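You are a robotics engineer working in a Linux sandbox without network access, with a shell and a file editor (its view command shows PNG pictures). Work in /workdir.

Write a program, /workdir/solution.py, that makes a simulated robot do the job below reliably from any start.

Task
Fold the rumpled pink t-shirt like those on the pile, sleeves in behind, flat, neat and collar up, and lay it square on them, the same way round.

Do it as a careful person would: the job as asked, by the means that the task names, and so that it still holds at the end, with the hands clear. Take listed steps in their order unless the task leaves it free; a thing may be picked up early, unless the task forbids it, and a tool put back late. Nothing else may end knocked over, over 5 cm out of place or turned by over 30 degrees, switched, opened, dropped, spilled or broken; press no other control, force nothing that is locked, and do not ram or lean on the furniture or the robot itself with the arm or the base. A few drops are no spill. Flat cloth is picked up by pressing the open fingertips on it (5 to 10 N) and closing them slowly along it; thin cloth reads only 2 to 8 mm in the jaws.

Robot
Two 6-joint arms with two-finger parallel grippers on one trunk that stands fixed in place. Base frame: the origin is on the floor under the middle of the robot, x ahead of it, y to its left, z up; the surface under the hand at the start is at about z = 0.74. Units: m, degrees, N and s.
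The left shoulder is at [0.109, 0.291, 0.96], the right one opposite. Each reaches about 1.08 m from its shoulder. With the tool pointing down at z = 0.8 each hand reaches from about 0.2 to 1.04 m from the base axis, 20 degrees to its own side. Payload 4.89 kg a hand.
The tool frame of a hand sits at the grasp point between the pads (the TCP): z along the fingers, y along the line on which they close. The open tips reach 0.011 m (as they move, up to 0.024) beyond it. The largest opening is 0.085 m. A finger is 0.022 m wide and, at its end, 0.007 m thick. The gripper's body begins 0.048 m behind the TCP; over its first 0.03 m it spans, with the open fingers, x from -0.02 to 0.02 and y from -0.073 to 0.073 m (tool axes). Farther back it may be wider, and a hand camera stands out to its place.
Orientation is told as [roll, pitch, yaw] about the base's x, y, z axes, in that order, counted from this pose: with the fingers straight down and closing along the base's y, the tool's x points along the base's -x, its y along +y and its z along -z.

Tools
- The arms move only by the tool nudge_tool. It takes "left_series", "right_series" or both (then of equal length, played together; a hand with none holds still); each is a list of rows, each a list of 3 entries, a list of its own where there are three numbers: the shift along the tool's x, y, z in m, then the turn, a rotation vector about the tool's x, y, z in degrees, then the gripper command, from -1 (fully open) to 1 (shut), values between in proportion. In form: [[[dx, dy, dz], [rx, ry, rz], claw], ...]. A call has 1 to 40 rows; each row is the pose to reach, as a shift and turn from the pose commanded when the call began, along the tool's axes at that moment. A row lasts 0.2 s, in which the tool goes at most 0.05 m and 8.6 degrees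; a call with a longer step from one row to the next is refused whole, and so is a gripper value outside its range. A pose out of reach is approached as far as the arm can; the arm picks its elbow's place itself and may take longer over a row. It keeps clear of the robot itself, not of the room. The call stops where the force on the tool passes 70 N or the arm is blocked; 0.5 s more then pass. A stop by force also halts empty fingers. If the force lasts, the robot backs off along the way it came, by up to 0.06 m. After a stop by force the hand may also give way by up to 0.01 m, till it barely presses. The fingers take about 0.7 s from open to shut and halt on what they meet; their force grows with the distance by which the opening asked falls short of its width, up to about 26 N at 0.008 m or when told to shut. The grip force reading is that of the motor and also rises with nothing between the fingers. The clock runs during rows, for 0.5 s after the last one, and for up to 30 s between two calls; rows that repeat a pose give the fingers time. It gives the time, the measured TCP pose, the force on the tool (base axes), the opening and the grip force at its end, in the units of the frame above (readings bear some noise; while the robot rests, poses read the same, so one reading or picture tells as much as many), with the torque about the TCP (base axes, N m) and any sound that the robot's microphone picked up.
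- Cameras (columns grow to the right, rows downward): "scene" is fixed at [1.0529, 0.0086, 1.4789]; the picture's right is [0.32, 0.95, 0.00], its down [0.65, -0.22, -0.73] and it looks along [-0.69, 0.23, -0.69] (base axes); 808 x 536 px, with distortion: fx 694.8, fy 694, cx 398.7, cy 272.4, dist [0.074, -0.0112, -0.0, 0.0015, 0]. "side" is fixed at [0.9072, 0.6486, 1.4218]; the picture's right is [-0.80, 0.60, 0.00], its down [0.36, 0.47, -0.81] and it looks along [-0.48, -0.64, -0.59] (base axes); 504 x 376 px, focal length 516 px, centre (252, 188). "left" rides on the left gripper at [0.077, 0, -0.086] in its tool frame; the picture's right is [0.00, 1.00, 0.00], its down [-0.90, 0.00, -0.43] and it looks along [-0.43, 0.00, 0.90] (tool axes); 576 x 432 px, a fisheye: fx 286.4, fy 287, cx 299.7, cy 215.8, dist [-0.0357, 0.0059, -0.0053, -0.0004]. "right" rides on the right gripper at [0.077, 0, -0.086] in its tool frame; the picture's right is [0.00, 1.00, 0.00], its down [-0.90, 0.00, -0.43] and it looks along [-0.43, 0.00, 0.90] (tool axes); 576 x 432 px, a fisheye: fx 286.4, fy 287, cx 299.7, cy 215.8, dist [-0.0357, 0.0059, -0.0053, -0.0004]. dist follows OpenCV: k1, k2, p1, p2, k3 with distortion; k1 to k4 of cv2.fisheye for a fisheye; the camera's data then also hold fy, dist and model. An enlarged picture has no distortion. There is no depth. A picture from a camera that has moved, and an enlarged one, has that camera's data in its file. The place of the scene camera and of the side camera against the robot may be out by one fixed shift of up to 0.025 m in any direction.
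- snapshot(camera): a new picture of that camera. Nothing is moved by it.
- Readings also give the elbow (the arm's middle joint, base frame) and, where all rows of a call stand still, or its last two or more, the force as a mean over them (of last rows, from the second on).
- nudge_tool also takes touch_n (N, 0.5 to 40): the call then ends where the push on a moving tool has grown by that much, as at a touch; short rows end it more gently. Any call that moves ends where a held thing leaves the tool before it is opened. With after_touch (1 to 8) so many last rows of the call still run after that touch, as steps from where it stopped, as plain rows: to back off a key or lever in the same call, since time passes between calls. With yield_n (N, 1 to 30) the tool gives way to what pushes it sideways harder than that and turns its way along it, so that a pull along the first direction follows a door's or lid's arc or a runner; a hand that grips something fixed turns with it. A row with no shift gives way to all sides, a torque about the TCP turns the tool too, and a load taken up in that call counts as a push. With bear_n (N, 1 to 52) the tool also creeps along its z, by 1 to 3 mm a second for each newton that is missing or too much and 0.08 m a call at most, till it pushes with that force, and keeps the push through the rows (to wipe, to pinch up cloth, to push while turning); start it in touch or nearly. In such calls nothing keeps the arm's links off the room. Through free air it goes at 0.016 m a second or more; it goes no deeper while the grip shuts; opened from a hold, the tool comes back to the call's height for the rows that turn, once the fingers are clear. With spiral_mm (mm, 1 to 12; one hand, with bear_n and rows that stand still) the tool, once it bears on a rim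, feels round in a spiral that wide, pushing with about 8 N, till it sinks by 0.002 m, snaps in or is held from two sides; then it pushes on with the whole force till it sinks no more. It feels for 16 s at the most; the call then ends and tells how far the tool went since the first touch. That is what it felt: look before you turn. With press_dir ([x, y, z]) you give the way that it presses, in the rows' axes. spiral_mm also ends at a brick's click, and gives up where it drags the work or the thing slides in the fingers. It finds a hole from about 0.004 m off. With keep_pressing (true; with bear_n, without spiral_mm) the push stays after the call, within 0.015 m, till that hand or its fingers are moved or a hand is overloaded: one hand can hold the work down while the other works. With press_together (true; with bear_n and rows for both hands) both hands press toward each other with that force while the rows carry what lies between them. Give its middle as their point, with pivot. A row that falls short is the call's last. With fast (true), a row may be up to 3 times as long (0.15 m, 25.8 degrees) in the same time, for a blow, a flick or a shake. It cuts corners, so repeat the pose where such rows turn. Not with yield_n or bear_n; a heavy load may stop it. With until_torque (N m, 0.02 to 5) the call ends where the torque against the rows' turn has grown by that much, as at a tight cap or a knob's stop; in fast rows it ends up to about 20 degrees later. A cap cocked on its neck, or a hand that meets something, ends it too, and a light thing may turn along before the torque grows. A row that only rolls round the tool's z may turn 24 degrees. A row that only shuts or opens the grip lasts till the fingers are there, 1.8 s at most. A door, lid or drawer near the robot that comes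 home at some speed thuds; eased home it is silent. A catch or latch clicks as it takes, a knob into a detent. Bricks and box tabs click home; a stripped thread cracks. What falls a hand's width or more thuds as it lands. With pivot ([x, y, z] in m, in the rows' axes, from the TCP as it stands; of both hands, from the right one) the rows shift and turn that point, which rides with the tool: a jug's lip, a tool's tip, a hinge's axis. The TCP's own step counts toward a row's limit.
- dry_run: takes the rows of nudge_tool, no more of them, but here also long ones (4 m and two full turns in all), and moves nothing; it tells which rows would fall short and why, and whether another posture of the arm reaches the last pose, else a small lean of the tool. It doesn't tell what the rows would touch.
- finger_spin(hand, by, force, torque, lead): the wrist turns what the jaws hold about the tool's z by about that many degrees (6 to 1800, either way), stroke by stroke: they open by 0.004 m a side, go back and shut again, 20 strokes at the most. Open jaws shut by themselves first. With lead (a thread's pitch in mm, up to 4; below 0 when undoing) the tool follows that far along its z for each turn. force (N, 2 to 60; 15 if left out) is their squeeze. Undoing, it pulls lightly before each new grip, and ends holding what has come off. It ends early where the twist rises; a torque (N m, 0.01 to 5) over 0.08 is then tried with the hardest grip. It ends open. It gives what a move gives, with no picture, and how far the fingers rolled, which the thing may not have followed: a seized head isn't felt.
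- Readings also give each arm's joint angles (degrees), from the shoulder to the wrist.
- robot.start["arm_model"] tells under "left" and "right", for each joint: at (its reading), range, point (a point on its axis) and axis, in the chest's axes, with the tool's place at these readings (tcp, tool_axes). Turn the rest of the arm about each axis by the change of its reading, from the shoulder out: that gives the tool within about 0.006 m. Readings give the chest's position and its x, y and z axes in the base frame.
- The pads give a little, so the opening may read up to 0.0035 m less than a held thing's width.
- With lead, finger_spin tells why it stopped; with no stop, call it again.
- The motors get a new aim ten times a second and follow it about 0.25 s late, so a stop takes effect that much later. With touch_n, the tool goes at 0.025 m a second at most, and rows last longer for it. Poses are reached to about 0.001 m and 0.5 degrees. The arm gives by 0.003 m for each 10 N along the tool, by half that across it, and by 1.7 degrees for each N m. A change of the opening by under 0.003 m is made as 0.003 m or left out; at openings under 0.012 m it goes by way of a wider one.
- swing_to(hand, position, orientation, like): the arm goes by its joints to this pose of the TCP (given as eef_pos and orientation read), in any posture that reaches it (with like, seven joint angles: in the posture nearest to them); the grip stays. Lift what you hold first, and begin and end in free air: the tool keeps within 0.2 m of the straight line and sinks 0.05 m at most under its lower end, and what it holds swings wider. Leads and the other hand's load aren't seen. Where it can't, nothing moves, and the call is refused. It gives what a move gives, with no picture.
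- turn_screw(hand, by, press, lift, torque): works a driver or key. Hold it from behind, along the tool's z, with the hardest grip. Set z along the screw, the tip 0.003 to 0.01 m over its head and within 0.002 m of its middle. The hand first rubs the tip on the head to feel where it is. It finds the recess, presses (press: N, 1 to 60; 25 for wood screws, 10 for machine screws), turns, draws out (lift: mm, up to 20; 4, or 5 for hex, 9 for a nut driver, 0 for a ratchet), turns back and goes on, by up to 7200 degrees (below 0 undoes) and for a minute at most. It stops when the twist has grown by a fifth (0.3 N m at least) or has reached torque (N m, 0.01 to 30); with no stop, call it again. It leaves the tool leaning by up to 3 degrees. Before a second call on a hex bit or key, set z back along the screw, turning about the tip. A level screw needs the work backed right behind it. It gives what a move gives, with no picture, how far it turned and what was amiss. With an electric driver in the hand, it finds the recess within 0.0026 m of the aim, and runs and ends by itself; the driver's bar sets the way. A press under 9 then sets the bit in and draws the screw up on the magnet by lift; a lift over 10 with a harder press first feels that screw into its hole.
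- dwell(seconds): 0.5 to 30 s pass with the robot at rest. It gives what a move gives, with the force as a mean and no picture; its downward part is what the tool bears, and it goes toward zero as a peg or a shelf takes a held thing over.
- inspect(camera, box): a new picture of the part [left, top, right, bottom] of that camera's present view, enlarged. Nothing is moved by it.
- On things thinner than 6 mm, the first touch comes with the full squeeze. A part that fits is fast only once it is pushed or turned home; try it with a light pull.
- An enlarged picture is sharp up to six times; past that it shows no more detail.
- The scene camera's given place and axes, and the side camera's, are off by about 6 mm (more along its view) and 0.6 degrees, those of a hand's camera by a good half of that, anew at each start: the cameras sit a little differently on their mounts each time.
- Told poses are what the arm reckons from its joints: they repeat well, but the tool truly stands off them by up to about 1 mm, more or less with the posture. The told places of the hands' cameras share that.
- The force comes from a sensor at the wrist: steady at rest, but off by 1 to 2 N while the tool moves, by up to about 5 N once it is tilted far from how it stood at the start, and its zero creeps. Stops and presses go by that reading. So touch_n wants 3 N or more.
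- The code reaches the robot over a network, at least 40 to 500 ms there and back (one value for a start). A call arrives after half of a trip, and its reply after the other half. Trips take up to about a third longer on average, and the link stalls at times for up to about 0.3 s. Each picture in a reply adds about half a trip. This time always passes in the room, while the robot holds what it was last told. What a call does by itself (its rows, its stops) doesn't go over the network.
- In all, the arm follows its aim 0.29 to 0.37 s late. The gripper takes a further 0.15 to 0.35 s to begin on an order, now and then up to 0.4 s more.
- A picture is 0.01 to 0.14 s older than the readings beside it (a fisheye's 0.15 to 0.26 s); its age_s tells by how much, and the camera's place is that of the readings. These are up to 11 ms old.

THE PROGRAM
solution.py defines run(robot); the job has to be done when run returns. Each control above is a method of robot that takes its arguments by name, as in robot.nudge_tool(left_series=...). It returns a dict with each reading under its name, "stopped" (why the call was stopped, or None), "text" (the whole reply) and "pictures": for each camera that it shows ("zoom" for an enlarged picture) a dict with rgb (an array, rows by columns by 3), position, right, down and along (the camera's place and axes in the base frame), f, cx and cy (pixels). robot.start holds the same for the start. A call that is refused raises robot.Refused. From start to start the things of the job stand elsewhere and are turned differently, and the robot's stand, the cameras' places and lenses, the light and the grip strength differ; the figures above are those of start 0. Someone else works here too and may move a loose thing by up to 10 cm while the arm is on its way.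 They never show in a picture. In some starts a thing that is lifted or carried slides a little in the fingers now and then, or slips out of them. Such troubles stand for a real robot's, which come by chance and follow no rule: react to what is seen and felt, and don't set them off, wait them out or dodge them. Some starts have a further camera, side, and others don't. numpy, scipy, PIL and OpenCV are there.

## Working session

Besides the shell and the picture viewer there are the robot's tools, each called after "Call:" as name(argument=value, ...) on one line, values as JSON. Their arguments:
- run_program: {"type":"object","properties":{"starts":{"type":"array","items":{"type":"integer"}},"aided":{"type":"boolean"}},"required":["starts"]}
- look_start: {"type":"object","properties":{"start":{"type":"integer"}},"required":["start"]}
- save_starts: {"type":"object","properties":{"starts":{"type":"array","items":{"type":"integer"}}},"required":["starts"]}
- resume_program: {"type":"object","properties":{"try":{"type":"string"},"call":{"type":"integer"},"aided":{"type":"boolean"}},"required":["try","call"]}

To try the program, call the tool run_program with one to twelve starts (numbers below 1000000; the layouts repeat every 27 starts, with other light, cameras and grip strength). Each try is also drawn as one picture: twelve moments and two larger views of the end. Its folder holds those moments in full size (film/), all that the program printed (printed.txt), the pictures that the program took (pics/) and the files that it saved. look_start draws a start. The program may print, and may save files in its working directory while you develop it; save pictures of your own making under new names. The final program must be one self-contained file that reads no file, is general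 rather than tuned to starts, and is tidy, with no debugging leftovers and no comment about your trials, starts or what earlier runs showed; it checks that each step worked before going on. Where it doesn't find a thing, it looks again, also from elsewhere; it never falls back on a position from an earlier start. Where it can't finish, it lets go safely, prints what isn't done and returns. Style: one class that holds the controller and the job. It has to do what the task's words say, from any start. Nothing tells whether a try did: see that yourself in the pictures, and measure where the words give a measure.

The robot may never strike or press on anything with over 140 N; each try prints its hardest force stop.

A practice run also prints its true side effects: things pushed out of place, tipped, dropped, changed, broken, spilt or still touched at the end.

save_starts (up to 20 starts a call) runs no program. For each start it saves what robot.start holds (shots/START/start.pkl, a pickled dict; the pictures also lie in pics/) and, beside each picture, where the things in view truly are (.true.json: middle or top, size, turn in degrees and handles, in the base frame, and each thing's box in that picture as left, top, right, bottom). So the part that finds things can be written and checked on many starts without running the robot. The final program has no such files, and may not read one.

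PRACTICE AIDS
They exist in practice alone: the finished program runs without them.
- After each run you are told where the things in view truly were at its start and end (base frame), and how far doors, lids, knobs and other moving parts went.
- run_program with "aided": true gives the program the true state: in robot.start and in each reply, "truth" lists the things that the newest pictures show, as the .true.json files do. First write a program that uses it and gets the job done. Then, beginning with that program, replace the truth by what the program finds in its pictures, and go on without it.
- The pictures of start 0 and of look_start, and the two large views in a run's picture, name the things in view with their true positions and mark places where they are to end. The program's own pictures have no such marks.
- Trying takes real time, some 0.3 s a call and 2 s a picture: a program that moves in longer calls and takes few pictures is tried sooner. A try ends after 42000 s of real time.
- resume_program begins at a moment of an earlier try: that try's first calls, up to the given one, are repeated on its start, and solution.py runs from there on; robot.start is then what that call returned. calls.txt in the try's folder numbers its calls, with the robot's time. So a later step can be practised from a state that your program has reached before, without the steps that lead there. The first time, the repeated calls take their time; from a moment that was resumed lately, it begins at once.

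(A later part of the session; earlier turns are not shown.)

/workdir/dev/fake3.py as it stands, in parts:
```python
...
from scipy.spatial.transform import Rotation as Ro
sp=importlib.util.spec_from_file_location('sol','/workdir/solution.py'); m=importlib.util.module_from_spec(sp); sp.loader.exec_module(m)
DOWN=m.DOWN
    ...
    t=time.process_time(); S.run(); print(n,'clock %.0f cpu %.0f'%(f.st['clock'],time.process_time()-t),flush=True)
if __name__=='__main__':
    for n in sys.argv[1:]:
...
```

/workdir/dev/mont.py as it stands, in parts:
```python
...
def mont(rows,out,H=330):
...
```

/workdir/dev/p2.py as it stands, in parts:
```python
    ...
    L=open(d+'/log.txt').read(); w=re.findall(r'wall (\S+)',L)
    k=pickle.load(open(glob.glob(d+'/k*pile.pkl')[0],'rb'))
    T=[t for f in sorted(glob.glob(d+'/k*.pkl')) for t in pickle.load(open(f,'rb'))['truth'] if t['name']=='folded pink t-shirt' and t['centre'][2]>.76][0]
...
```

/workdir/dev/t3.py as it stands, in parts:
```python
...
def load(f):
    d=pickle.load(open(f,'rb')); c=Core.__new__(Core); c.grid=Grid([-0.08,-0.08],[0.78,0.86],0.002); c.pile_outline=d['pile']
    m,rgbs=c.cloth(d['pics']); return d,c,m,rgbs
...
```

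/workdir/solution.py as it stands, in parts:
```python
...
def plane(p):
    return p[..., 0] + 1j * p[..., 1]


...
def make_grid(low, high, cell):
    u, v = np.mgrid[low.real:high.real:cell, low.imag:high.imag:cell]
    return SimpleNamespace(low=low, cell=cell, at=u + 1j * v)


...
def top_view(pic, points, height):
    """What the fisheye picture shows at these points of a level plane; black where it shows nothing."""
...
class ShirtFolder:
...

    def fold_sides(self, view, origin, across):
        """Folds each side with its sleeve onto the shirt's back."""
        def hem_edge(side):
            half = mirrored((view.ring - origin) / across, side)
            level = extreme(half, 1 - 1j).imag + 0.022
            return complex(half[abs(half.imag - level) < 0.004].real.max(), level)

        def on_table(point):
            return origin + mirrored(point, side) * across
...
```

View /workdir/pics/a.png

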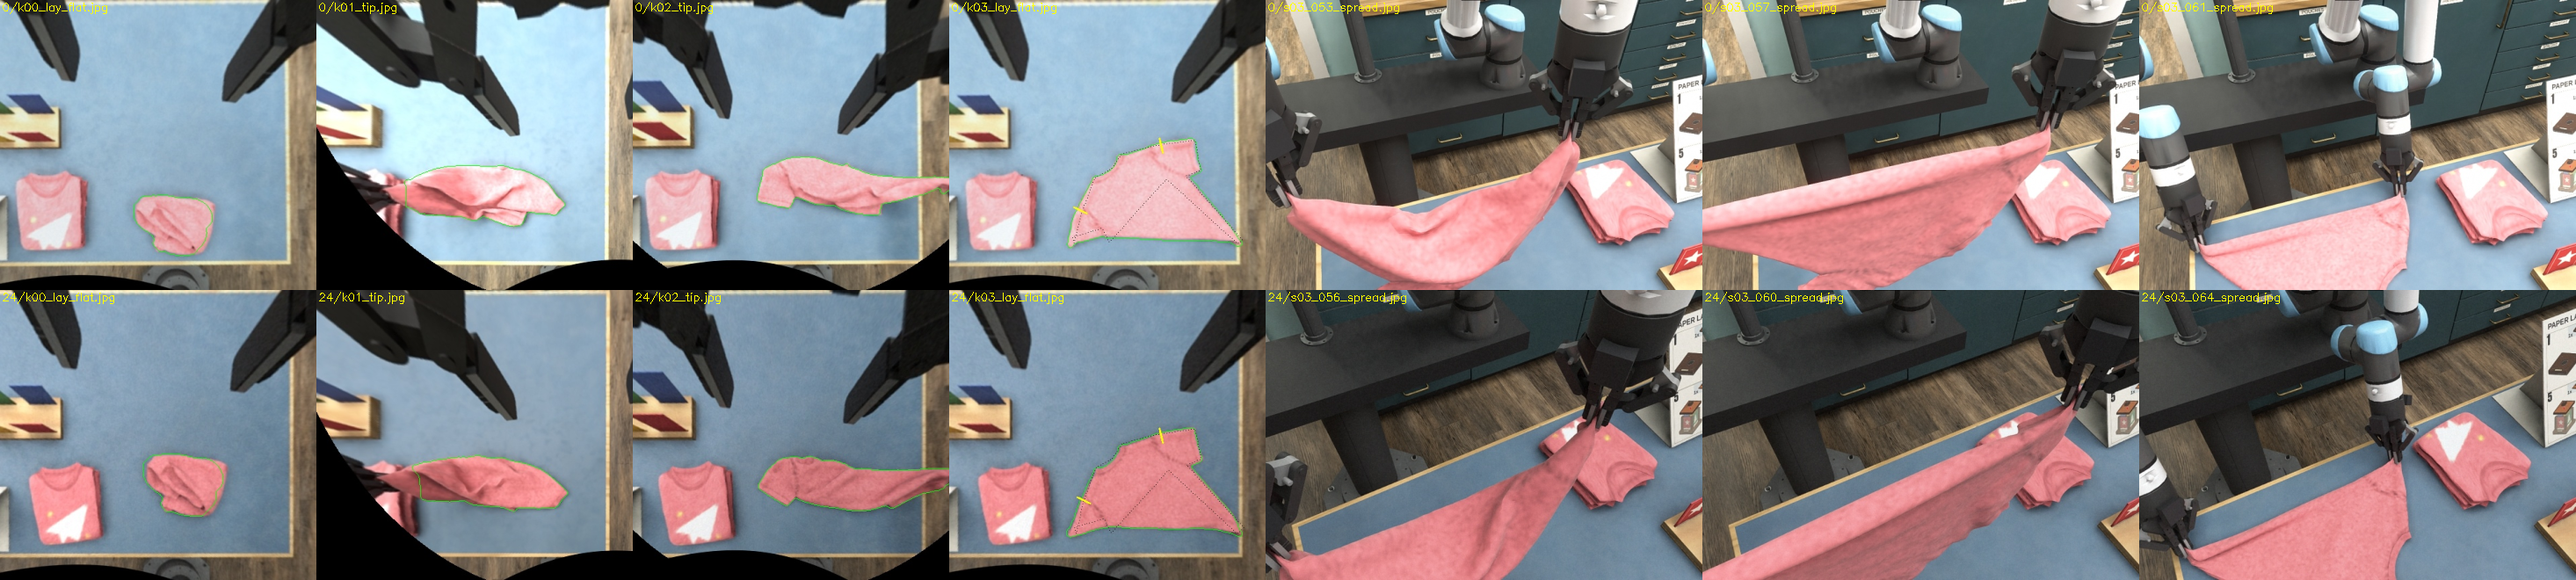

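Call:
run_program(starts=[0,1,2,3,4,5,11,14,16,21,22,24], aided=true)

```text
start 0: the program ran to its end; ended at 217 s after 112 calls; force stops 0; side effects: none; picture: runs/011_start0/film.png
truly, at the start (base frame, m): pink t-shirt middle [0.562, 0.148, 0.77], its own corners (two of the hem, then the upper outer ends) [[0.533, 0.171, 0.741], [0.562, 0.222, 0.742], [0.531, 0.193, 0.763], [0.594, 0.137, 0.741]], the middle of its top edge [0.615, 0.196, 0.742], 21% lying open; folded pink t-shirt middle [0.6, 0.517, 0.771], turned -88.0 degrees; folded pink t-shirt middle [0.599, 0.509, 0.75], turned -91.0 degrees; star pane middle [0.797, 0.547, 0.798], turned 90.0 degrees; house pane middle [0.797, 0.663, 0.798], turned 90.0 degrees; moon pane middle [0.883, 0.547, 0.798], turned 90.0 degrees; pane rack middle [0.84, 0.605, 0.751], turned 90.0 degrees; tree pane middle [0.883, 0.663, 0.798], turned 90.0 degrees
truly, at the end (base frame, m): pink t-shirt middle [0.59, 0.527, 0.797], its own corners (two of the hem, then the upper outer ends) [[0.68, 0.599, 0.787], [0.656, 0.436, 0.785], [0.617, 0.574, 0.799], [0.603, 0.495, 0.79]], the middle of its top edge [0.705, 0.537, 0.783], 27% lying open; folded pink t-shirt middle [0.6, 0.517, 0.771], turned -88.0 degrees; folded pink t-shirt middle [0.599, 0.509, 0.75], turned -91.0 degrees; star pane middle [0.797, 0.547, 0.798], turned 90.0 degrees; house pane middle [0.797, 0.663, 0.798], turned 90.0 degrees; moon pane middle [0.883, 0.547, 0.798], turned 90.0 degrees; pane rack middle [0.84, 0.605, 0.751], turned 90.0 degrees; tree pane middle [0.883, 0.663, 0.798], turned 90.0 degrees

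start 1: the program ran to its end; ended at 230 s after 112 calls; force stops 0; side effects: none; picture: runs/011_start1/film.png
truly, at the start (base frame, m): pink t-shirt middle [0.712, 0.228, 0.77], its own corners (two of the hem, then the upper outer ends) [[0.676, 0.232, 0.741], [0.672, 0.291, 0.742], [0.662, 0.25, 0.763], [0.746, 0.236, 0.741]], the middle of its top edge [0.731, 0.298, 0.743], 21% lying open; folded pink t-shirt middle [0.668, 0.578, 0.771], turned -78.0 degrees; folded pink t-shirt middle [0.67, 0.576, 0.75], turned -81.0 degrees; star pane middle [0.847, 0.597, 0.798], turned 90.0 degrees; house pane middle [0.847, 0.713, 0.798], turned 90.0 degrees
truly, at the end (base frame, m): pink t-shirt middle [0.659, 0.567, 0.797], its own corners (two of the hem, then the upper outer ends) [[0.756, 0.615, 0.812], [0.736, 0.453, 0.75], [0.671, 0.594, 0.795], [0.632, 0.543, 0.797]], the middle of its top edge [0.763, 0.599, 0.794], 26% lying open; folded pink t-shirt middle [0.668, 0.578, 0.771], turned -78.0 degrees; folded pink t-shirt middle [0.67, 0.576, 0.75], turned -81.0 degrees; star pane middle [0.847, 0.597, 0.798], turned 90.0 degrees; house pane middle [0.847, 0.713, 0.798], turned 90.0 degrees; moon pane middle [0.933, 0.597, 0.798], turned 90.0 degrees; pane rack middle [0.89, 0.655, 0.751], turned 90.0 degrees; tree pane middle [0.933, 0.713, 0.798], turned 90.0 degrees

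start 2: the program ran to its end; ended at 218 s after 124 calls; force stops 0; side effects: lantern leaflet was pushed out of place; picture: runs/011_start2/film.png
truly, at the start (base frame, m): pink t-shirt middle [0.709, -0.049, 0.77], its own corners (two of the hem, then the upper outer ends) [[0.673, -0.044, 0.741], [0.673, 0.015, 0.742], [0.66, -0.025, 0.763], [0.743, -0.044, 0.741]], the middle of its top edge [0.731, 0.019, 0.743], 21% lying open; folded pink t-shirt middle [0.725, 0.391, 0.771], turned -94.0 degrees; folded pink t-shirt middle [0.723, 0.379, 0.75], turned -97.0 degrees; star pane middle [0.897, 0.397, 0.798], turned 90.0 degrees
truly, at the end (base frame, m): pink t-shirt middle [0.706, 0.393, 0.8], its own corners (two of the hem, then the upper outer ends) [[0.812, 0.42, 0.788], [0.766, 0.349, 0.789], [0.743, 0.362, 0.815], [0.724, 0.379, 0.797]], the middle of its top edge [0.815, 0.384, 0.783], 22% lying open; folded pink t-shirt middle [0.725, 0.391, 0.771], turned -94.0 degrees; folded pink t-shirt middle [0.723, 0.379, 0.75], turned -97.0 degrees; star pane middle [0.897, 0.397, 0.798], turned 90.0 degrees; house pane middle [0.897, 0.513, 0.798], turned 90.0 degrees; moon pane middle [0.983, 0.397, 0.798], turned 90.0 degrees; pane rack middle [0.94, 0.455, 0.751], turned 90.0 degrees; tree pane middle [0.983, 0.513, 0.798], turned 90.0 degrees; leaflet middle [0.589, 0.71, 0.873], turned 71.0 degrees

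start 3: the program ran to its end; ended at 217 s after 94 calls; force stops 0; side effects: none; picture: runs/011_start3/film.png
truly, at the start (base frame, m): pink t-shirt middle [0.442, 0.066, 0.77], its own corners (two of the hem, then the upper outer ends) [[0.41, 0.084, 0.741], [0.43, 0.139, 0.742], [0.405, 0.106, 0.763], [0.475, 0.059, 0.741]], the middle of its top edge [0.487, 0.121, 0.743], 21% lying open; star pane middle [0.647, 0.397, 0.798], turned 90.0 degrees; folded pink t-shirt middle [0.459, 0.304, 0.771], turned -105.0 degrees; moon pane middle [0.733, 0.397, 0.798], turned 90.0 degrees; folded pink t-shirt middle [0.455, 0.295, 0.75], turned -107.0 degrees; house pane middle [0.647, 0.513, 0.798], turned 90.0 degrees; pane rack middle [0.69, 0.455, 0.751], turned 90.0 degrees; tree pane middle [0.733, 0.513, 0.798], turned 90.0 degrees
truly, at the end (base frame, m): pink t-shirt middle [0.597, -0.041, 0.747], its own corners (two of the hem, then the upper outer ends) [[0.829, 0.043, 0.753], [0.815, -0.124, 0.754], [0.533, -0.062, 0.775], [0.521, 0.164, 0.748]], the middle of its top edge [0.398, -0.055, 0.742], 71% lying open; folded pink t-shirt middle [0.477, 0.277, 0.771], turned -102.0 degrees; folded pink t-shirt middle [0.462, 0.293, 0.75], turned -110.0 degrees; star pane middle [0.647, 0.397, 0.798], turned 90.0 degrees; moon pane middle [0.733, 0.397, 0.798], turned 90.0 degrees; pane rack middle [0.69, 0.455, 0.751], turned 90.0 degrees; house pane middle [0.647, 0.513, 0.798], turned 90.0 degrees
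Starting again, as the fingers closed on nothing

start 4: the program ran to its end; ended at 245 s after 124 calls; force stops 0; side effects: none; picture: runs/011_start4/film.png
truly, at the start (base frame, m): pink t-shirt middle [0.657, -0.172, 0.77], its own corners (two of the hem, then the upper outer ends) [[0.621, -0.172, 0.741], [0.611, -0.114, 0.742], [0.605, -0.155, 0.763], [0.69, -0.161, 0.741]], the middle of its top edge [0.668, -0.101, 0.743], 21% lying open; folded pink t-shirt middle [0.67, 0.176, 0.771], turned -92.0 degrees; folded pink t-shirt middle [0.668, 0.166, 0.75], turned -94.0 degrees; star pane middle [0.847, 0.197, 0.798], turned 90.0 degrees
truly, at the end (base frame, m): pink t-shirt middle [0.667, 0.17, 0.798], its own corners (two of the hem, then the upper outer ends) [[0.746, 0.271, 0.79], [0.715, 0.109, 0.799], [0.726, 0.153, 0.798], [0.681, 0.145, 0.804]], the middle of its top edge [0.785, 0.153, 0.782], 27% lying open; folded pink t-shirt middle [0.67, 0.176, 0.771], turned -92.0 degrees; folded pink t-shirt middle [0.668, 0.166, 0.75], turned -94.0 degrees; star pane middle [0.847, 0.197, 0.798], turned 90.0 degrees; house pane middle [0.847, 0.313, 0.798], turned 90.0 degrees; moon pane middle [0.933, 0.197, 0.798], turned 90.0 degrees; pane rack middle [0.89, 0.255, 0.751], turned 90.0 degrees; tree pane middle [0.933, 0.313, 0.798], turned 90.0 degrees

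start 5: the program ran to its end; ended at 226 s after 112 calls; force stops 0; side effects: none; picture: runs/011_start5/film.png
truly, at the start (base frame, m): pink t-shirt middle [0.425, -0.061, 0.77], its own corners (two of the hem, then the upper outer ends) [[0.392, -0.044, 0.741], [0.41, 0.012, 0.742], [0.386, -0.023, 0.763], [0.459, -0.066, 0.741]], the middle of its top edge [0.467, -0.003, 0.743], 21% lying open; moon pane middle [0.683, 0.347, 0.798], turned 90.0 degrees; star pane middle [0.597, 0.347, 0.798], turned 90.0 degrees; pane rack middle [0.64, 0.405, 0.751], turned 90.0 degrees; tree pane middle [0.683, 0.463, 0.798], turned 90.0 degrees; house pane middle [0.597, 0.463, 0.798], turned 90.0 degrees; folded pink t-shirt middle [0.381, 0.322, 0.771], turned -89.0 degrees; folded pink t-shirt middle [0.38, 0.314, 0.75], turned -92.0 degrees
truly, at the end (base frame, m): pink t-shirt middle [0.343, 0.351, 0.796], its own corners (two of the hem, then the upper outer ends) [[0.425, 0.427, 0.795], [0.428, 0.268, 0.793], [0.351, 0.368, 0.806], [0.355, 0.308, 0.797]], the middle of its top edge [0.448, 0.356, 0.783], 28% lying open; folded pink t-shirt middle [0.357, 0.339, 0.771], turned -98.0 degrees; folded pink t-shirt middle [0.365, 0.32, 0.75], turned -96.0 degrees; star pane middle [0.597, 0.347, 0.798], turned 90.0 degrees; house pane middle [0.597, 0.463, 0.798], turned 90.0 degrees; moon pane middle [0.683, 0.347, 0.798], turned 90.0 degrees; pane rack middle [0.64, 0.405, 0.751], turned 90.0 degrees; leaflet middle [0.346, 0.67, 0.873], turned 90.0 degrees; tree pane middle [0.683, 0.463, 0.798], turned 90.0 degrees

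start 11: the program ran to its end; ended at 221 s after 112 calls; force stops 0; side effects: none; picture: runs/011_start11/film.png
truly, at the start (base frame, m): pink t-shirt middle [0.425, -0.154, 0.77], its own corners (two of the hem, then the upper outer ends) [[0.398, -0.129, 0.741], [0.43, -0.08, 0.742], [0.398, -0.106, 0.763], [0.456, -0.168, 0.741]], the middle of its top edge [0.481, -0.11, 0.743], 21% lying open; star pane middle [0.597, 0.247, 0.798], turned 90.0 degrees; moon pane middle [0.683, 0.247, 0.798], turned 90.0 degrees; folded pink t-shirt middle [0.405, 0.195, 0.771], turned -75.0 degrees; folded pink t-shirt middle [0.407, 0.193, 0.75], turned -77.0 degrees; pane rack middle [0.64, 0.305, 0.751], turned 90.0 degrees; house pane middle [0.597, 0.363, 0.798], turned 90.0 degrees; tree pane middle [0.683, 0.363, 0.798], turned 90.0 degrees
truly, at the end (base frame, m): pink t-shirt middle [0.386, 0.197, 0.799], its own corners (two of the hem, then the upper outer ends) [[0.434, 0.281, 0.804], [0.48, 0.166, 0.788], [0.424, 0.202, 0.806], [0.384, 0.172, 0.798]], the middle of its top edge [0.471, 0.237, 0.784], 25% lying open; folded pink t-shirt middle [0.405, 0.195, 0.771], turned -75.0 degrees; folded pink t-shirt middle [0.407, 0.193, 0.75], turned -77.0 degrees; star pane middle [0.597, 0.247, 0.798], turned 90.0 degrees; house pane middle [0.597, 0.363, 0.798], turned 90.0 degrees; moon pane middle [0.683, 0.247, 0.798], turned 90.0 degrees; pane rack middle [0.64, 0.305, 0.751], turned 90.0 degrees; tree pane middle [0.683, 0.363, 0.798], turned 90.0 degrees

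start 14: the program ran to its end; ended at 232 s after 124 calls; force stops 0; side effects: none; picture: runs/011_start14/film.png
truly, at the start (base frame, m): pink t-shirt middle [0.797, 0.055, 0.77], its own corners (two of the hem, then the upper outer ends) [[0.761, 0.053, 0.741], [0.748, 0.11, 0.742], [0.744, 0.069, 0.763], [0.829, 0.068, 0.741]], the middle of its top edge [0.805, 0.126, 0.743], 21% lying open; folded pink t-shirt middle [0.758, 0.369, 0.771], turned -91.0 degrees; folded pink t-shirt middle [0.757, 0.359, 0.75], turned -94.0 degrees; star pane middle [0.947, 0.447, 0.798], turned 90.0 degrees; house pane middle [0.947, 0.563, 0.798], turned 90.0 degrees; moon pane middle [1.033, 0.447, 0.798], turned 90.0 degrees; pane rack middle [0.99, 0.505, 0.751], turned 90.0 degrees; tree pane middle [1.033, 0.563, 0.798], turned 90.0 degrees
truly, at the end (base frame, m): pink t-shirt middle [0.76, 0.367, 0.8], its own corners (two of the hem, then the upper outer ends) [[0.811, 0.384, 0.783], [0.838, 0.296, 0.788], [0.766, 0.382, 0.804], [0.767, 0.353, 0.792]], the middle of its top edge [0.854, 0.376, 0.791], 23% lying open; folded pink t-shirt middle [0.758, 0.369, 0.771], turned -91.0 degrees; folded pink t-shirt middle [0.757, 0.359, 0.75], turned -94.0 degrees; star pane middle [0.947, 0.447, 0.798], turned 90.0 degrees; moon pane middle [1.033, 0.447, 0.798], turned 90.0 degrees; house pane middle [0.947, 0.563, 0.798], turned 90.0 degrees; pane rack middle [0.99, 0.505, 0.751], turned 90.0 degrees; tree pane middle [1.033, 0.563, 0.798], turned 90.0 degrees

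start 16: the program ran to its end; ended at 300 s after 144 calls; force stops 0; side effects: none; picture: runs/011_start16/film.png
truly, at the start (base frame, m): pink t-shirt middle [0.638, 0.015, 0.77], its own corners (two of the hem, then the upper outer ends) [[0.632, 0.051, 0.741], [0.687, 0.071, 0.742], [0.645, 0.07, 0.763], [0.655, -0.014, 0.741]], the middle of its top edge [0.71, 0.017, 0.743], 21% lying open; folded pink t-shirt middle [0.817, 0.256, 0.771], turned -130.0 degrees; folded pink t-shirt middle [0.815, 0.25, 0.75], turned -132.0 degrees; star pane middle [1.021, 0.177, 0.798], turned 45.0 degrees
truly, at the end (base frame, m): pink t-shirt middle [0.813, 0.265, 0.8], its own corners (two of the hem, then the upper outer ends) [[0.892, 0.266, 0.785], [0.779, 0.176, 0.796], [0.885, 0.258, 0.81], [0.816, 0.251, 0.8]], the middle of its top edge [0.914, 0.191, 0.781], 27% lying open; folded pink t-shirt middle [0.817, 0.256, 0.771], turned -130.0 degrees; folded pink t-shirt middle [0.815, 0.25, 0.75], turned -132.0 degrees; star pane middle [1.021, 0.177, 0.798], turned 45.0 degrees; house pane middle [1.103, 0.259, 0.798], turned 45.0 degrees; moon pane middle [1.082, 0.116, 0.798], turned 45.0 degrees; pane rack middle [1.092, 0.187, 0.751], turned 45.0 degrees; tree pane middle [1.164, 0.198, 0.798], turned 45.0 degrees

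start 21: the program ran to its end; ended at 208 s after 113 calls; force stops 0; side effects: none; picture: runs/011_start21/film.png
truly, at the start (base frame, m): pink t-shirt middle [0.684, 0.192, 0.77], its own corners (two of the hem, then the upper outer ends) [[0.652, 0.209, 0.741], [0.671, 0.265, 0.742], [0.646, 0.231, 0.763], [0.718, 0.186, 0.741]], the middle of its top edge [0.728, 0.249, 0.742], 21% lying open; folded pink t-shirt middle [0.728, 0.44, 0.771], turned -84.0 degrees; folded pink t-shirt middle [0.73, 0.435, 0.75], turned -87.0 degrees
truly, at the end (base frame, m): pink t-shirt middle [0.72, 0.438, 0.797], its own corners (two of the hem, then the upper outer ends) [[0.821, 0.54, 0.78], [0.781, 0.337, 0.755], [0.75, 0.495, 0.803], [0.743, 0.418, 0.788]], the middle of its top edge [0.835, 0.449, 0.783], 28% lying open; folded pink t-shirt middle [0.728, 0.44, 0.771], turned -84.0 degrees; folded pink t-shirt middle [0.73, 0.435, 0.75], turned -87.0 degrees; star pane middle [0.897, 0.547, 0.798], turned 90.0 degrees; moon pane middle [0.983, 0.547, 0.798], turned 90.0 degrees; house pane middle [0.897, 0.663, 0.798], turned 90.0 degrees; pane rack middle [0.94, 0.605, 0.751], turned 90.0 degrees; tree pane middle [0.983, 0.663, 0.798], turned 90.0 degrees

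start 22: the program ran to its end; ended at 232 s after 112 calls; force stops 0; side effects: none; picture: runs/011_start22/film.png
truly, at the start (base frame, m): pink t-shirt middle [0.332, 0.07, 0.77], its own corners (two of the hem, then the upper outer ends) [[0.298, 0.083, 0.741], [0.31, 0.141, 0.742], [0.29, 0.104, 0.763], [0.366, 0.069, 0.741]], the middle of its top edge [0.368, 0.132, 0.743], 21% lying open; moon pane middle [0.633, 0.397, 0.798], turned 90.0 degrees; star pane middle [0.547, 0.397, 0.798], turned 90.0 degrees; tree pane middle [0.633, 0.513, 0.798], turned 90.0 degrees; house pane middle [0.547, 0.513, 0.798], turned 90.0 degrees; pane rack middle [0.59, 0.455, 0.751], turned 90.0 degrees; folded pink t-shirt middle [0.346, 0.346, 0.771], turned -90.0 degrees; folded pink t-shirt middle [0.345, 0.336, 0.75], turned -93.0 degrees
truly, at the end (base frame, m): pink t-shirt middle [0.322, 0.349, 0.797], its own corners (two of the hem, then the upper outer ends) [[0.412, 0.4, 0.783], [0.401, 0.269, 0.79], [0.37, 0.395, 0.815], [0.337, 0.303, 0.789]], the middle of its top edge [0.426, 0.354, 0.783], 27% lying open; folded pink t-shirt middle [0.346, 0.346, 0.771], turned -90.0 degrees; folded pink t-shirt middle [0.345, 0.336, 0.75], turned -93.0 degrees; star pane middle [0.547, 0.397, 0.798], turned 90.0 degrees; house pane middle [0.547, 0.513, 0.798], turned 90.0 degrees; moon pane middle [0.633, 0.397, 0.798], turned 90.0 degrees; pane rack middle [0.59, 0.455, 0.751], turned 90.0 degrees; tree pane middle [0.633, 0.513, 0.798], turned 90.0 degrees

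start 24: the program ran to its end; ended at 232 s after 113 calls; force stops 0; side effects: none; picture: runs/011_start24/film.png
truly, at the start (base frame, m): pink t-shirt middle [0.651, 0.125, 0.77], its own corners (two of the hem, then the upper outer ends) [[0.624, 0.149, 0.741], [0.656, 0.199, 0.742], [0.624, 0.172, 0.763], [0.682, 0.111, 0.741]], the middle of its top edge [0.707, 0.17, 0.743], 21% lying open; folded pink t-shirt middle [0.596, 0.478, 0.771], turned -82.0 degrees; folded pink t-shirt middle [0.598, 0.475, 0.75], turned -85.0 degrees; star pane middle [0.797, 0.547, 0.798], turned 90.0 degrees; house pane middle [0.797, 0.663, 0.798], turned 90.0 degrees; moon pane middle [0.883, 0.547, 0.798], turned 90.0 degrees; pane rack middle [0.84, 0.605, 0.751], turned 90.0 degrees; tree pane middle [0.883, 0.663, 0.798], turned 90.0 degrees
truly, at the end (base frame, m): pink t-shirt middle [0.579, 0.479, 0.796], its own corners (two of the hem, then the upper outer ends) [[0.67, 0.55, 0.783], [0.67, 0.443, 0.792], [0.604, 0.511, 0.806], [0.597, 0.482, 0.786]], the middle of its top edge [0.687, 0.509, 0.784], 28% lying open; folded pink t-shirt middle [0.596, 0.478, 0.771], turned -82.0 degrees; folded pink t-shirt middle [0.598, 0.475, 0.75], turned -85.0 degrees; star pane middle [0.797, 0.547, 0.798], turned 90.0 degrees; house pane middle [0.797, 0.663, 0.798], turned 90.0 degrees; moon pane middle [0.883, 0.547, 0.798], turned 90.0 degrees; pane rack middle [0.84, 0.605, 0.751], turned 90.0 degrees; tree pane middle [0.883, 0.663, 0.798], turned 90.0 degrees
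```

```bash
cd /workdir; cp solution.py dev/sol_011.py; cp -r dev/m dev/m011; for n in 0 1 2 3 4 5 11 14 16 21 22 24; do echo "== $n: $(grep -o 'r=[0-9]*' runs/011_start$n/log.txt | tail -1)"; grep -E 'fits|flaws|FAILED|packet|beyond|side |slant|^pile|PILE|Trace' runs/011_start$n/log.txt | grep -v -e '^fold_s' -e keep | cut -c1-150; done
```

```text
== 0: r=6371
   fits [] area 0.031 print 0 []
   fits [28.2, 4.9, 4.4] area 0.099 print 0 [None]
   fits [5.5, 4.7, 4.2] area 0.140 print 1508 [None, 'top']
   fits [6.3, 5.8, 5.8] area 0.146 print 0 [None, 'top', 'hem']
   flaws [0.55, 0.38, 0.52, 0.31, 0.07, -0.99, 0.57, 0.19, 0.18, -0.76]
   side -1 [0.102, 0.103, 0.101, 0.1, 0.098, 0.095, 0.091, 0.09, 0.088, 0.083]
   side 1 [0.082, 0.084, 0.085, 0.087, 0.086, 0.086, 0.086, 0.087, 0.086, 0.084]
pile (0.1567+0.7018j) axis 0.0 size 0.220 0.186 (0.09805728102210284+0.6901835101432604j)
pile top 0.04118832956873638
packet (0.1254+0.2349j) axis 2.4 size 0.223 0.193 extent 0.225 0.201
   slant 0 short 0.000
pile (0.161+0.7041j) axis 3.0 size 0.229 0.203 (0.11234766745384575+0.7084558453088152j)
beyond 0.012 (0.014+0.018j)
== 1: r=6332
   fits [] area 0.033 print 0 []
   fits [28.3, 5.7, 4.8] area 0.099 print 0 [None]
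   fits [5.9, 5.5, 5.6] area 0.144 print 1147 [None, 'top']
   fits [9.1, 7.7, 7.4] area 0.140 print 0 [None, 'top', 'hem']
   flaws [0.59, 0.55, 0.65, 0.37, 0.28, -0.45, 0.69, 0.95, 0.47, -1.26]
   side -1 [0.104, 0.107, 0.106, 0.105, 0.104, 0.101, 0.098, 0.097, 0.093, 0.09]
   side 1 [0.084, 0.087, 0.088, 0.086, 0.085, 0.081, 0.079, 0.076, 0.071, 0.066]
pile (0.1674+0.6985j) axis 12.0 size 0.224 0.189 (0.11191936849159353+0.6817495076396289j)
pile top 0.04080566021386675
packet (0.132+0.239j) axis 0.0 size 0.208 0.200 extent 0.208 0.214
   slant -33 short 0.001
pile (0.177+0.6911j) axis 4.6 size 0.241 0.220 (0.12008734679788113+0.6910663449918096j)
beyond 0.031 (0.01+0.007j)
== 2: r=6476
   fits [] area 0.033 print 0 []
   fits [27.3, 5.3, 4.5] area 0.104 print 0 [None]
   fits [13.4, 4.7, 4.5] area 0.130 print 1242 [None, 'top']
   fits [8.5, 4.5, 4.4] area 0.136 print 0 [None, 'top', 'hem']
   flaws [0.7, 0.71, 0.54, 0.18, 0.24, -1.12, 0.33, 1.3, 0.15, -0.63]
   fits [9.7, 8.4, 7.6] area 0.144 print 0 [None, 'top', 'hem', 'hem']
   flaws [0.48, 0.62, 0.73, 0.49, 0.05, -0.16, 0.61, 0.28, 0.31, 0.57]
   side -1 [0.095, 0.091, 0.087, 0.083, 0.08, 0.078, 0.079, 0.08, 0.082, 0.084]
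   side 1 [0.08, 0.077, 0.077, 0.076, 0.073, 0.07, 0.072, 0.074, 0.074, 0.073]
pile (0.1843+0.7158j) axis -3.8 size 0.224 0.190 (0.12591689753122182+0.7150795635318312j)
pile top 0.03777108422299074
packet (0.1204+0.2976j) axis 6.3 size 0.225 0.167 extent 0.227 0.177
   slant 0 short 0.000
pile (0.1817+0.7171j) axis -5.8 size 0.226 0.185 (0.1298849671565579+0.7157259297317926j)
beyond 0.004 (0.004+0.001j)
== 3: r=5713
   fits [] area 0.029 print 0 []
   fits [28.0, 4.4, 4.3] area 0.099 print 0 [None]
   fits [13.7, 3.9, 3.8] area 0.132 print 1104 [None, 'top']
   fits [11.0, 8.2, 6.1] area 0.130 print 0 [None, 'top', 'hem']
   flaws [0.68, 0.83, 0.54, 0.29, 0.14, -0.19, 0.6, 1.41, 0.25, 0.3]
   fits [6.0, 5.5, 5.2] area 0.141 print 0 [None, 'top', 'hem', 'top']
   flaws [0.94, 0.21, 0.28, 0.3, 0.56, -0.93, 0.62, 0.33, 0.08, -0.43]
   side -1 [0.097, 0.095, 0.093, 0.092, 0.089, 0.085, 0.082, 0.082, 0.089, 0.085]
FAILED the fingers closed on nothing
== 4: r=6643
   fits [] area 0.033 print 0 []
   fits [34.4, 11.7, 3.6] area 0.062 print 0 [None]
   fits [29.0, 10.4, 4.9] area 0.090 print 0 [None, 'top']
   fits [26.0, 7.7, 3.8] area 0.102 print 0 [None, 'top', 'hem']
   fits [13.9, 7.6, 5.5] area 0.127 print 0 [None, 'top', 'hem', 'top']
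   flaws [1.34, 0.4, 0.4, 0.4, 0.68, -0.11, 0.64, 0.59, 2.2, 1.84]
   fits [8.4, 6.5, 5.4] area 0.139 print 0 [None, 'top', 'hem', 'top', 'hem']
   flaws [0.81, 0.36, 0.64, 0.39, 0.25, -0.12, 0.38, 0.14, 0.13, 0.67]
   side -1 [0.11, 0.107, 0.101, 0.093, 0.088, 0.08, 0.078, 0.078, 0.077, 0.075]
   side 1 [0.086, 0.09, 0.092, 0.091, 0.091, 0.088, 0.086, 0.084, 0.081, 0.079]
pile (0.1743+0.6989j) axis -1.2 size 0.222 0.187 (0.11660519040082701+0.6951301376854365j)
pile top 0.038038342799901176
packet (0.1153+0.3328j) axis 2.9 size 0.221 0.189 extent 0.223 0.198
   slant 0 short 0.000
pile (0.1831+0.7088j) axis 0.0 size 0.236 0.218 (0.14781142914857182+0.690085704512596j)
beyond 0.027 (0.031-0.004j)
== 5: r=7073
   fits [] area 0.031 print 0 []
   fits [28.8, 4.8, 4.7] area 0.095 print 0 [None]
   fits [6.0, 5.0, 4.5] area 0.139 print 873 [None, 'top']
   fits [9.4, 6.6, 6.0] area 0.133 print 0 [None, 'top', 'hem']
   flaws [0.8, 0.83, 0.57, 0.63, 0.14, -0.5, 0.42, 1.05, 0.18, -0.27]
   side -1 [0.093, 0.097, 0.099, 0.1, 0.1, 0.1, 0.099, 0.098, 0.096, 0.091]
   side 1 [0.09, 0.098, 0.101, 0.1, 0.099, 0.097, 0.094, 0.094, 0.094, 0.09]
pile (0.1069+0.7161j) axis -7.1 size 0.219 0.190 (0.04668123654976494+0.7227468020531832j)
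pile top 0.04075647151614874
packet (0.273+0.321j) axis 0.0 size 0.202 0.200 extent 0.206 0.208
   slant 0 short 0.000
pile (0.108+0.7317j) axis 85.0 size 0.225 0.214 (0.04492850259676761+0.743919666109881j)
beyond 0.037 (-0.004+0.021j)
== 11: r=6579
   fits [] area 0.032 print 0 []
   fits [34.6, 7.3, 3.4] area 0.070 print 0 [None]
   fits [34.7, 14.4, 5.7] area 0.075 print 0 [None, 'top']
   fits [18.1, 9.8, 4.9] area 0.121 print 0 [None, 'top', 'top']
   flaws [1.9, 1.71, 1.01, 0.85, 0.21, -1.57, 0.82, 2.12, 2.01, 2.53]
   fits [9.8, 8.3, 7.7] area 0.142 print 0 [None, 'top', 'top', 'hem']
   flaws [0.54, 0.39, 0.97, 0.43, 0.38, -0.2, 0.63, 0.14, 0.75, 0.53]
   side -1 [0.09, 0.089, 0.088, 0.085, 0.083, 0.08, 0.079, 0.074, 0.086, 0.094]
   side 1 [0.096, 0.095, 0.093, 0.092, 0.09, 0.085, 0.083, 0.082, 0.077, 0.068]
pile (0.1552+0.667j) axis 14.0 size 0.225 0.190 (0.1006223652358299+0.6455873271319783j)
pile top 0.04072764557486789
packet (0.2572+0.2623j) axis 7.8 size 0.213 0.186 extent 0.214 0.195
   slant -0 short 0.000
pile (0.1489+0.6645j) axis 14.6 size 0.225 0.205 (0.10572384634262078+0.660010111704929j)
beyond 0.010 (0.008+0.013j)
== 14: r=6518
   fits [] area 0.032 print 0 []
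   fits [32.3, 3.0, 3.0] area 0.080 print 0 [None]
   fits [22.9, 6.5, 2.7] area 0.113 print 698 [None, 'top']
   fits [12.7, 6.2, 4.1] area 0.130 print 0 [None, 'top', 'hem']
   flaws [0.49, 1.32, 0.4, 0.95, 0.04, -1.05, 0.44, 1.43, 0.42, 0.28]
   fits [6.2, 5.0, 4.1] area 0.138 print 0 [None, 'top', 'hem', 'top']
   flaws [0.84, 0.11, 0.56, 0.15, 0.34, 0.02, 0.23, 0.3, 0.3, -0.33]
   side -1 [0.089, 0.094, 0.095, 0.095, 0.095, 0.094, 0.09, 0.089, 0.088, 0.087]
   side 1 [0.091, 0.09, 0.086, 0.084, 0.081, 0.079, 0.077, 0.076, 0.076, 0.074]
pile (0.1625+0.6427j) axis 0.0 size 0.216 0.182 (0.1069374833698986+0.6396715007185124j)
pile top 0.03726235634705037
packet (0.093+0.26j) axis 0.0 size 0.198 0.182 extent 0.198 0.186
   slant 0 short 0.000
pile (0.1667+0.6436j) axis -3.4 size 0.217 0.192 (0.1143325427059999+0.6421892601364496j)
beyond 0.005 (0.007+0.003j)
== 16: r=8101
   fits [] area 0.032 print 0 []
   fits [33.4, 8.9, 4.6] area 0.069 print 0 [None]
   fits [36.2, 19.2, 6.1] area 0.068 print 68 [None, 'top']
   fits [33.8, 4.9, 3.2] area 0.075 print 0 [None, 'top', None]
   fits [8.4, 6.3, 4.4] area 0.134 print 1176 [None, 'top', None, 'hem']
   fits [13.9, 9.3, 7.0] area 0.125 print 0 [None, 'top', None, 'hem', 'hem']
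   flaws [0.69, 0.95, 0.56, 0.52, 0.97, 0.78, 0.2, 1.27, 0.67, 0.74]
   side -1 [0.096, 0.092, 0.077, 0.074, 0.071, 0.072, 0.074, 0.077, 0.08, 0.08]
   side 1 [0.088, 0.09, 0.089, 0.086, 0.082, 0.077, 0.072, 0.073, 0.073, 0.068]
pile (0.1527+0.6337j) axis 6.1 size 0.220 0.186 (0.09525896067439062+0.6248108679019322j)
pile top 0.038114022261203424
packet (0.1566+0.2731j) axis -1.3 size 0.223 0.171 extent 0.230 0.184
   slant 0 short 0.000
pile (0.1587+0.6319j) axis 11.5 size 0.245 0.205 (0.12409380723132712+0.6249120277419163j)
beyond 0.020 (0.029-0.003j)
== 21: r=6375
   fits [] area 0.032 print 0 []
   fits [28.6, 5.5, 5.4] area 0.098 print 0 [None]
   fits [6.5, 5.7, 5.7] area 0.143 print 1374 [None, 'top']
   fits [9.4, 7.0, 5.5] area 0.135 print 0 [None, 'top', 'hem']
   flaws [0.54, 0.75, 0.24, 0.43, 0.16, -1.15, 0.77, 1.06, 0.55, 0.11]
   side -1 [0.077, 0.094, 0.096, 0.093, 0.089, 0.09, 0.087, 0.085, 0.087, 0.088]
   side 1 [0.061, 0.053, 0.067, 0.072, 0.074, 0.074, 0.075, 0.076, 0.075, 0.072]
pile (0.1836+0.6263j) axis 5.9 size 0.226 0.193 (0.12498997882532376+0.6149065670935003j)
pile top 0.0399602963530879
packet (0.1462+0.22j) axis -2.3 size 0.212 0.187 extent 0.215 0.205
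   slant -9 short 0.001
pile (0.1903+0.617j) axis -84.9 size 0.236 0.236 (0.14320158255574536+0.6097324770438887j)
beyond 0.035 (0.018-0.007j)
== 22: r=6686
   fits [] area 0.029 print 0 []
   fits [27.6, 6.9, 6.2] area 0.103 print 0 [None]
   fits [5.8, 5.0, 4.9] area 0.141 print 997 [None, 'top']
   fits [9.8, 7.5, 6.0] area 0.135 print 0 [None, 'top', 'hem']
   flaws [0.61, 0.56, 0.63, 0.71, 0.15, -0.94, 0.52, 0.65, 0.37, 0.22]
   side -1 [0.096, 0.1, 0.093, 0.085, 0.077, 0.076, 0.078, 0.08, 0.082, 0.081]
   side 1 [0.092, 0.094, 0.093, 0.091, 0.089, 0.088, 0.084, 0.084, 0.083, 0.081]
pile (0.1455+0.6663j) axis 0.0 size 0.220 0.188 (0.08468006896404397+0.6622213194823626j)
pile top 0.04057707774079863
packet (0.324+0.3j) axis 0.0 size 0.208 0.186 extent 0.210 0.200
   slant 0 short 0.000
pile (0.1361+0.6647j) axis 0.0 size 0.236 0.212 (0.07986200036564903+0.6581202962002732j)
beyond 0.015 (-0.005-0.004j)
== 24: r=6283
   fits [] area 0.032 print 0 []
   fits [29.1, 5.5, 5.5] area 0.096 print 0 [None]
   fits [6.5, 5.6, 5.3] area 0.141 print 937 [None, 'top']
   fits [8.1, 7.2, 7.1] area 0.150 print 0 [None, 'top', 'hem']
   flaws [0.57, 0.59, 0.59, 0.48, 0.1, -1.15, 0.82, 0.18, 0.26, -0.75]
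   side -1 [0.096, 0.102, 0.103, 0.104, 0.106, 0.106, 0.106, 0.104, 0.107, 0.107]
   side 1 [0.095, 0.092, 0.09, 0.087, 0.086, 0.083, 0.08, 0.079, 0.078, 0.072]
pile (0.1462+0.6524j) axis 8.3 size 0.224 0.189 (0.08960162716079988+0.6381162993562355j)
pile top 0.037964048204523405
packet (0.1158+0.2081j) axis 6.3 size 0.227 0.198 extent 0.229 0.205
   slant 0 short 0.000
pile (0.1443+0.6555j) axis 9.6 size 0.229 0.212 (0.08729871905766746+0.654966649890509j)
beyond 0.017 0.017j
```

```bash
cd /workdir; cat > dev/last.py <<'E'
import sys,glob; sys.path.insert(0,'/workdir/dev'); from mont import mont
import cv2
def crop(f,a,b,c,d):
    im=cv2.imread(f)[a:b,c:d].copy(); im=cv2.resize(im,None,fx=2,fy=2,interpolation=cv2.INTER_CUBIC); cv2.putText(im,f.split('_start')[-1][:8],(2,16),0,.6,(0,255,255)); return im
ims=[crop(sorted(glob.glob(d+'/k*pile.jpg'))[-1],55,225,60,220) for d in sys.argv[1:] if glob.glob(d+'/k*pile.jpg')]
mont([ims[:6],ims[6:]],'/workdir/pics/a.png',340)
E
python3 dev/last.py $(for n in 0 1 2 4 5 11 14 16 21 22 24; do echo runs/011_start$n; done)
```

```text
(no output)
```

View /workdir/pics/a.png

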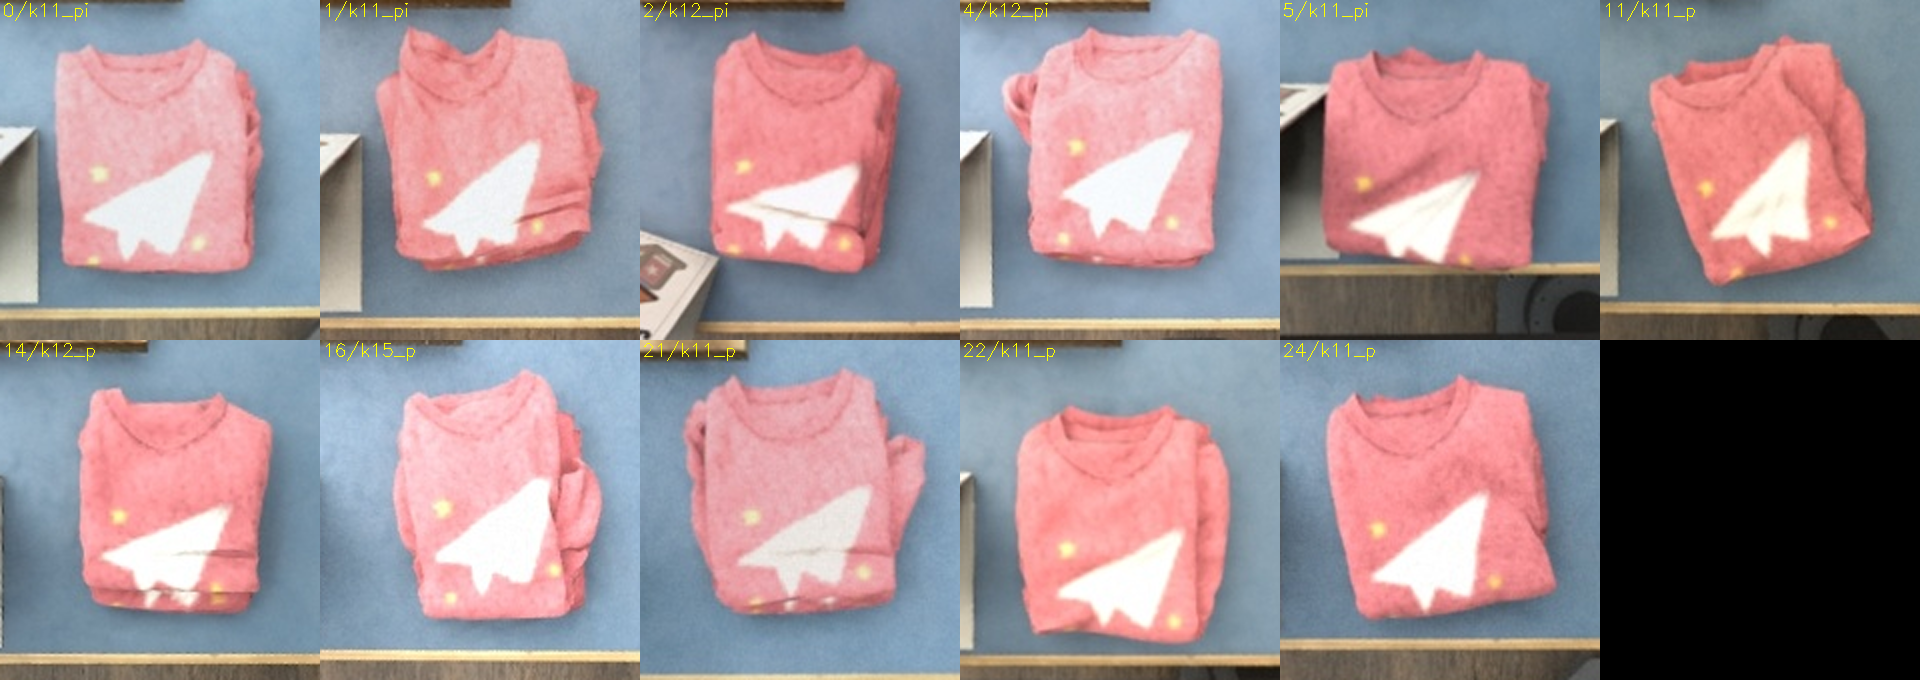

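```bash
cd /workdir; cat > dev/stages.py <<'E'
import sys,os,glob,pickle,importlib.util,numpy as np,cv2
sys.path.insert(0,'/workdir/dev'); from mont import mont
sp=importlib.util.spec_from_file_location('sol','/workdir/solution.py'); m=importlib.util.module_from_spec(sp); sp.loader.exec_module(m)
def view(f,wu,wv,h=.004,cam=0,c=None,cell=.001):
    d=pickle.load(open(f,'rb')); pic=d['pics'][min(cam,len(d['pics'])-1)]
    if c is None:
        k=m.plane(d['keys']); c=complex((k.real.max()+k.real.min())/2,(k.imag.max()+k.imag.min())/2)
    g=m.make_grid(c-complex(wu,wv)/2,c+complex(wu,wv)/2,cell); im=m.top_view(pic,g.at,h).copy()
    if d['keys'] is not None:
        for z,col in zip(m.plane(d['keys']),((255,0,0),(255,128,0),(0,0,255),(0,200,255),(255,255,0))):
            z=(z-g.low)/cell; cv2.circle(im,(int(z.imag),int(z.real)),3,col,-1)
    im=im[::-1,::-1,::-1].copy(); cv2.putText(im,f.split('_start')[-1][:8],(2,14),0,.5,(0,255,255)); return im
if __name__=='__main__':
    rows=[]
    for d in sys.argv[1:]:
        fs=sorted(glob.glob(d+'/k*.pkl')); i=[k for k,f in enumerate(fs) if 'fold_sides' in f][0]
        row=[view(fs[i-1],.48,.52)]
        for f in fs[i:]:
            if 'fold_sides' in f: row.append(view(f,.48,.40 if len(row)==1 else .28))
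            elif 'pile.pkl' in f and 'put_on' not in f:
                if f==fs[-1]: row.append(view(f,.34,.30,.045,c=pickle.load(open(f,'rb'))['pile'].mean()))
            else: 
                k=m.plane(pickle.load(open(f,'rb'))['keys']); row.append(view(f,.34,.30,.01,c=k[4]+.11))
        rows.append(row)
    mont(rows,'/workdir/pics/a.png',400)
E
python3 dev/stages.py runs/011_start{0,1,2,4}
```

```text
(no output)
```

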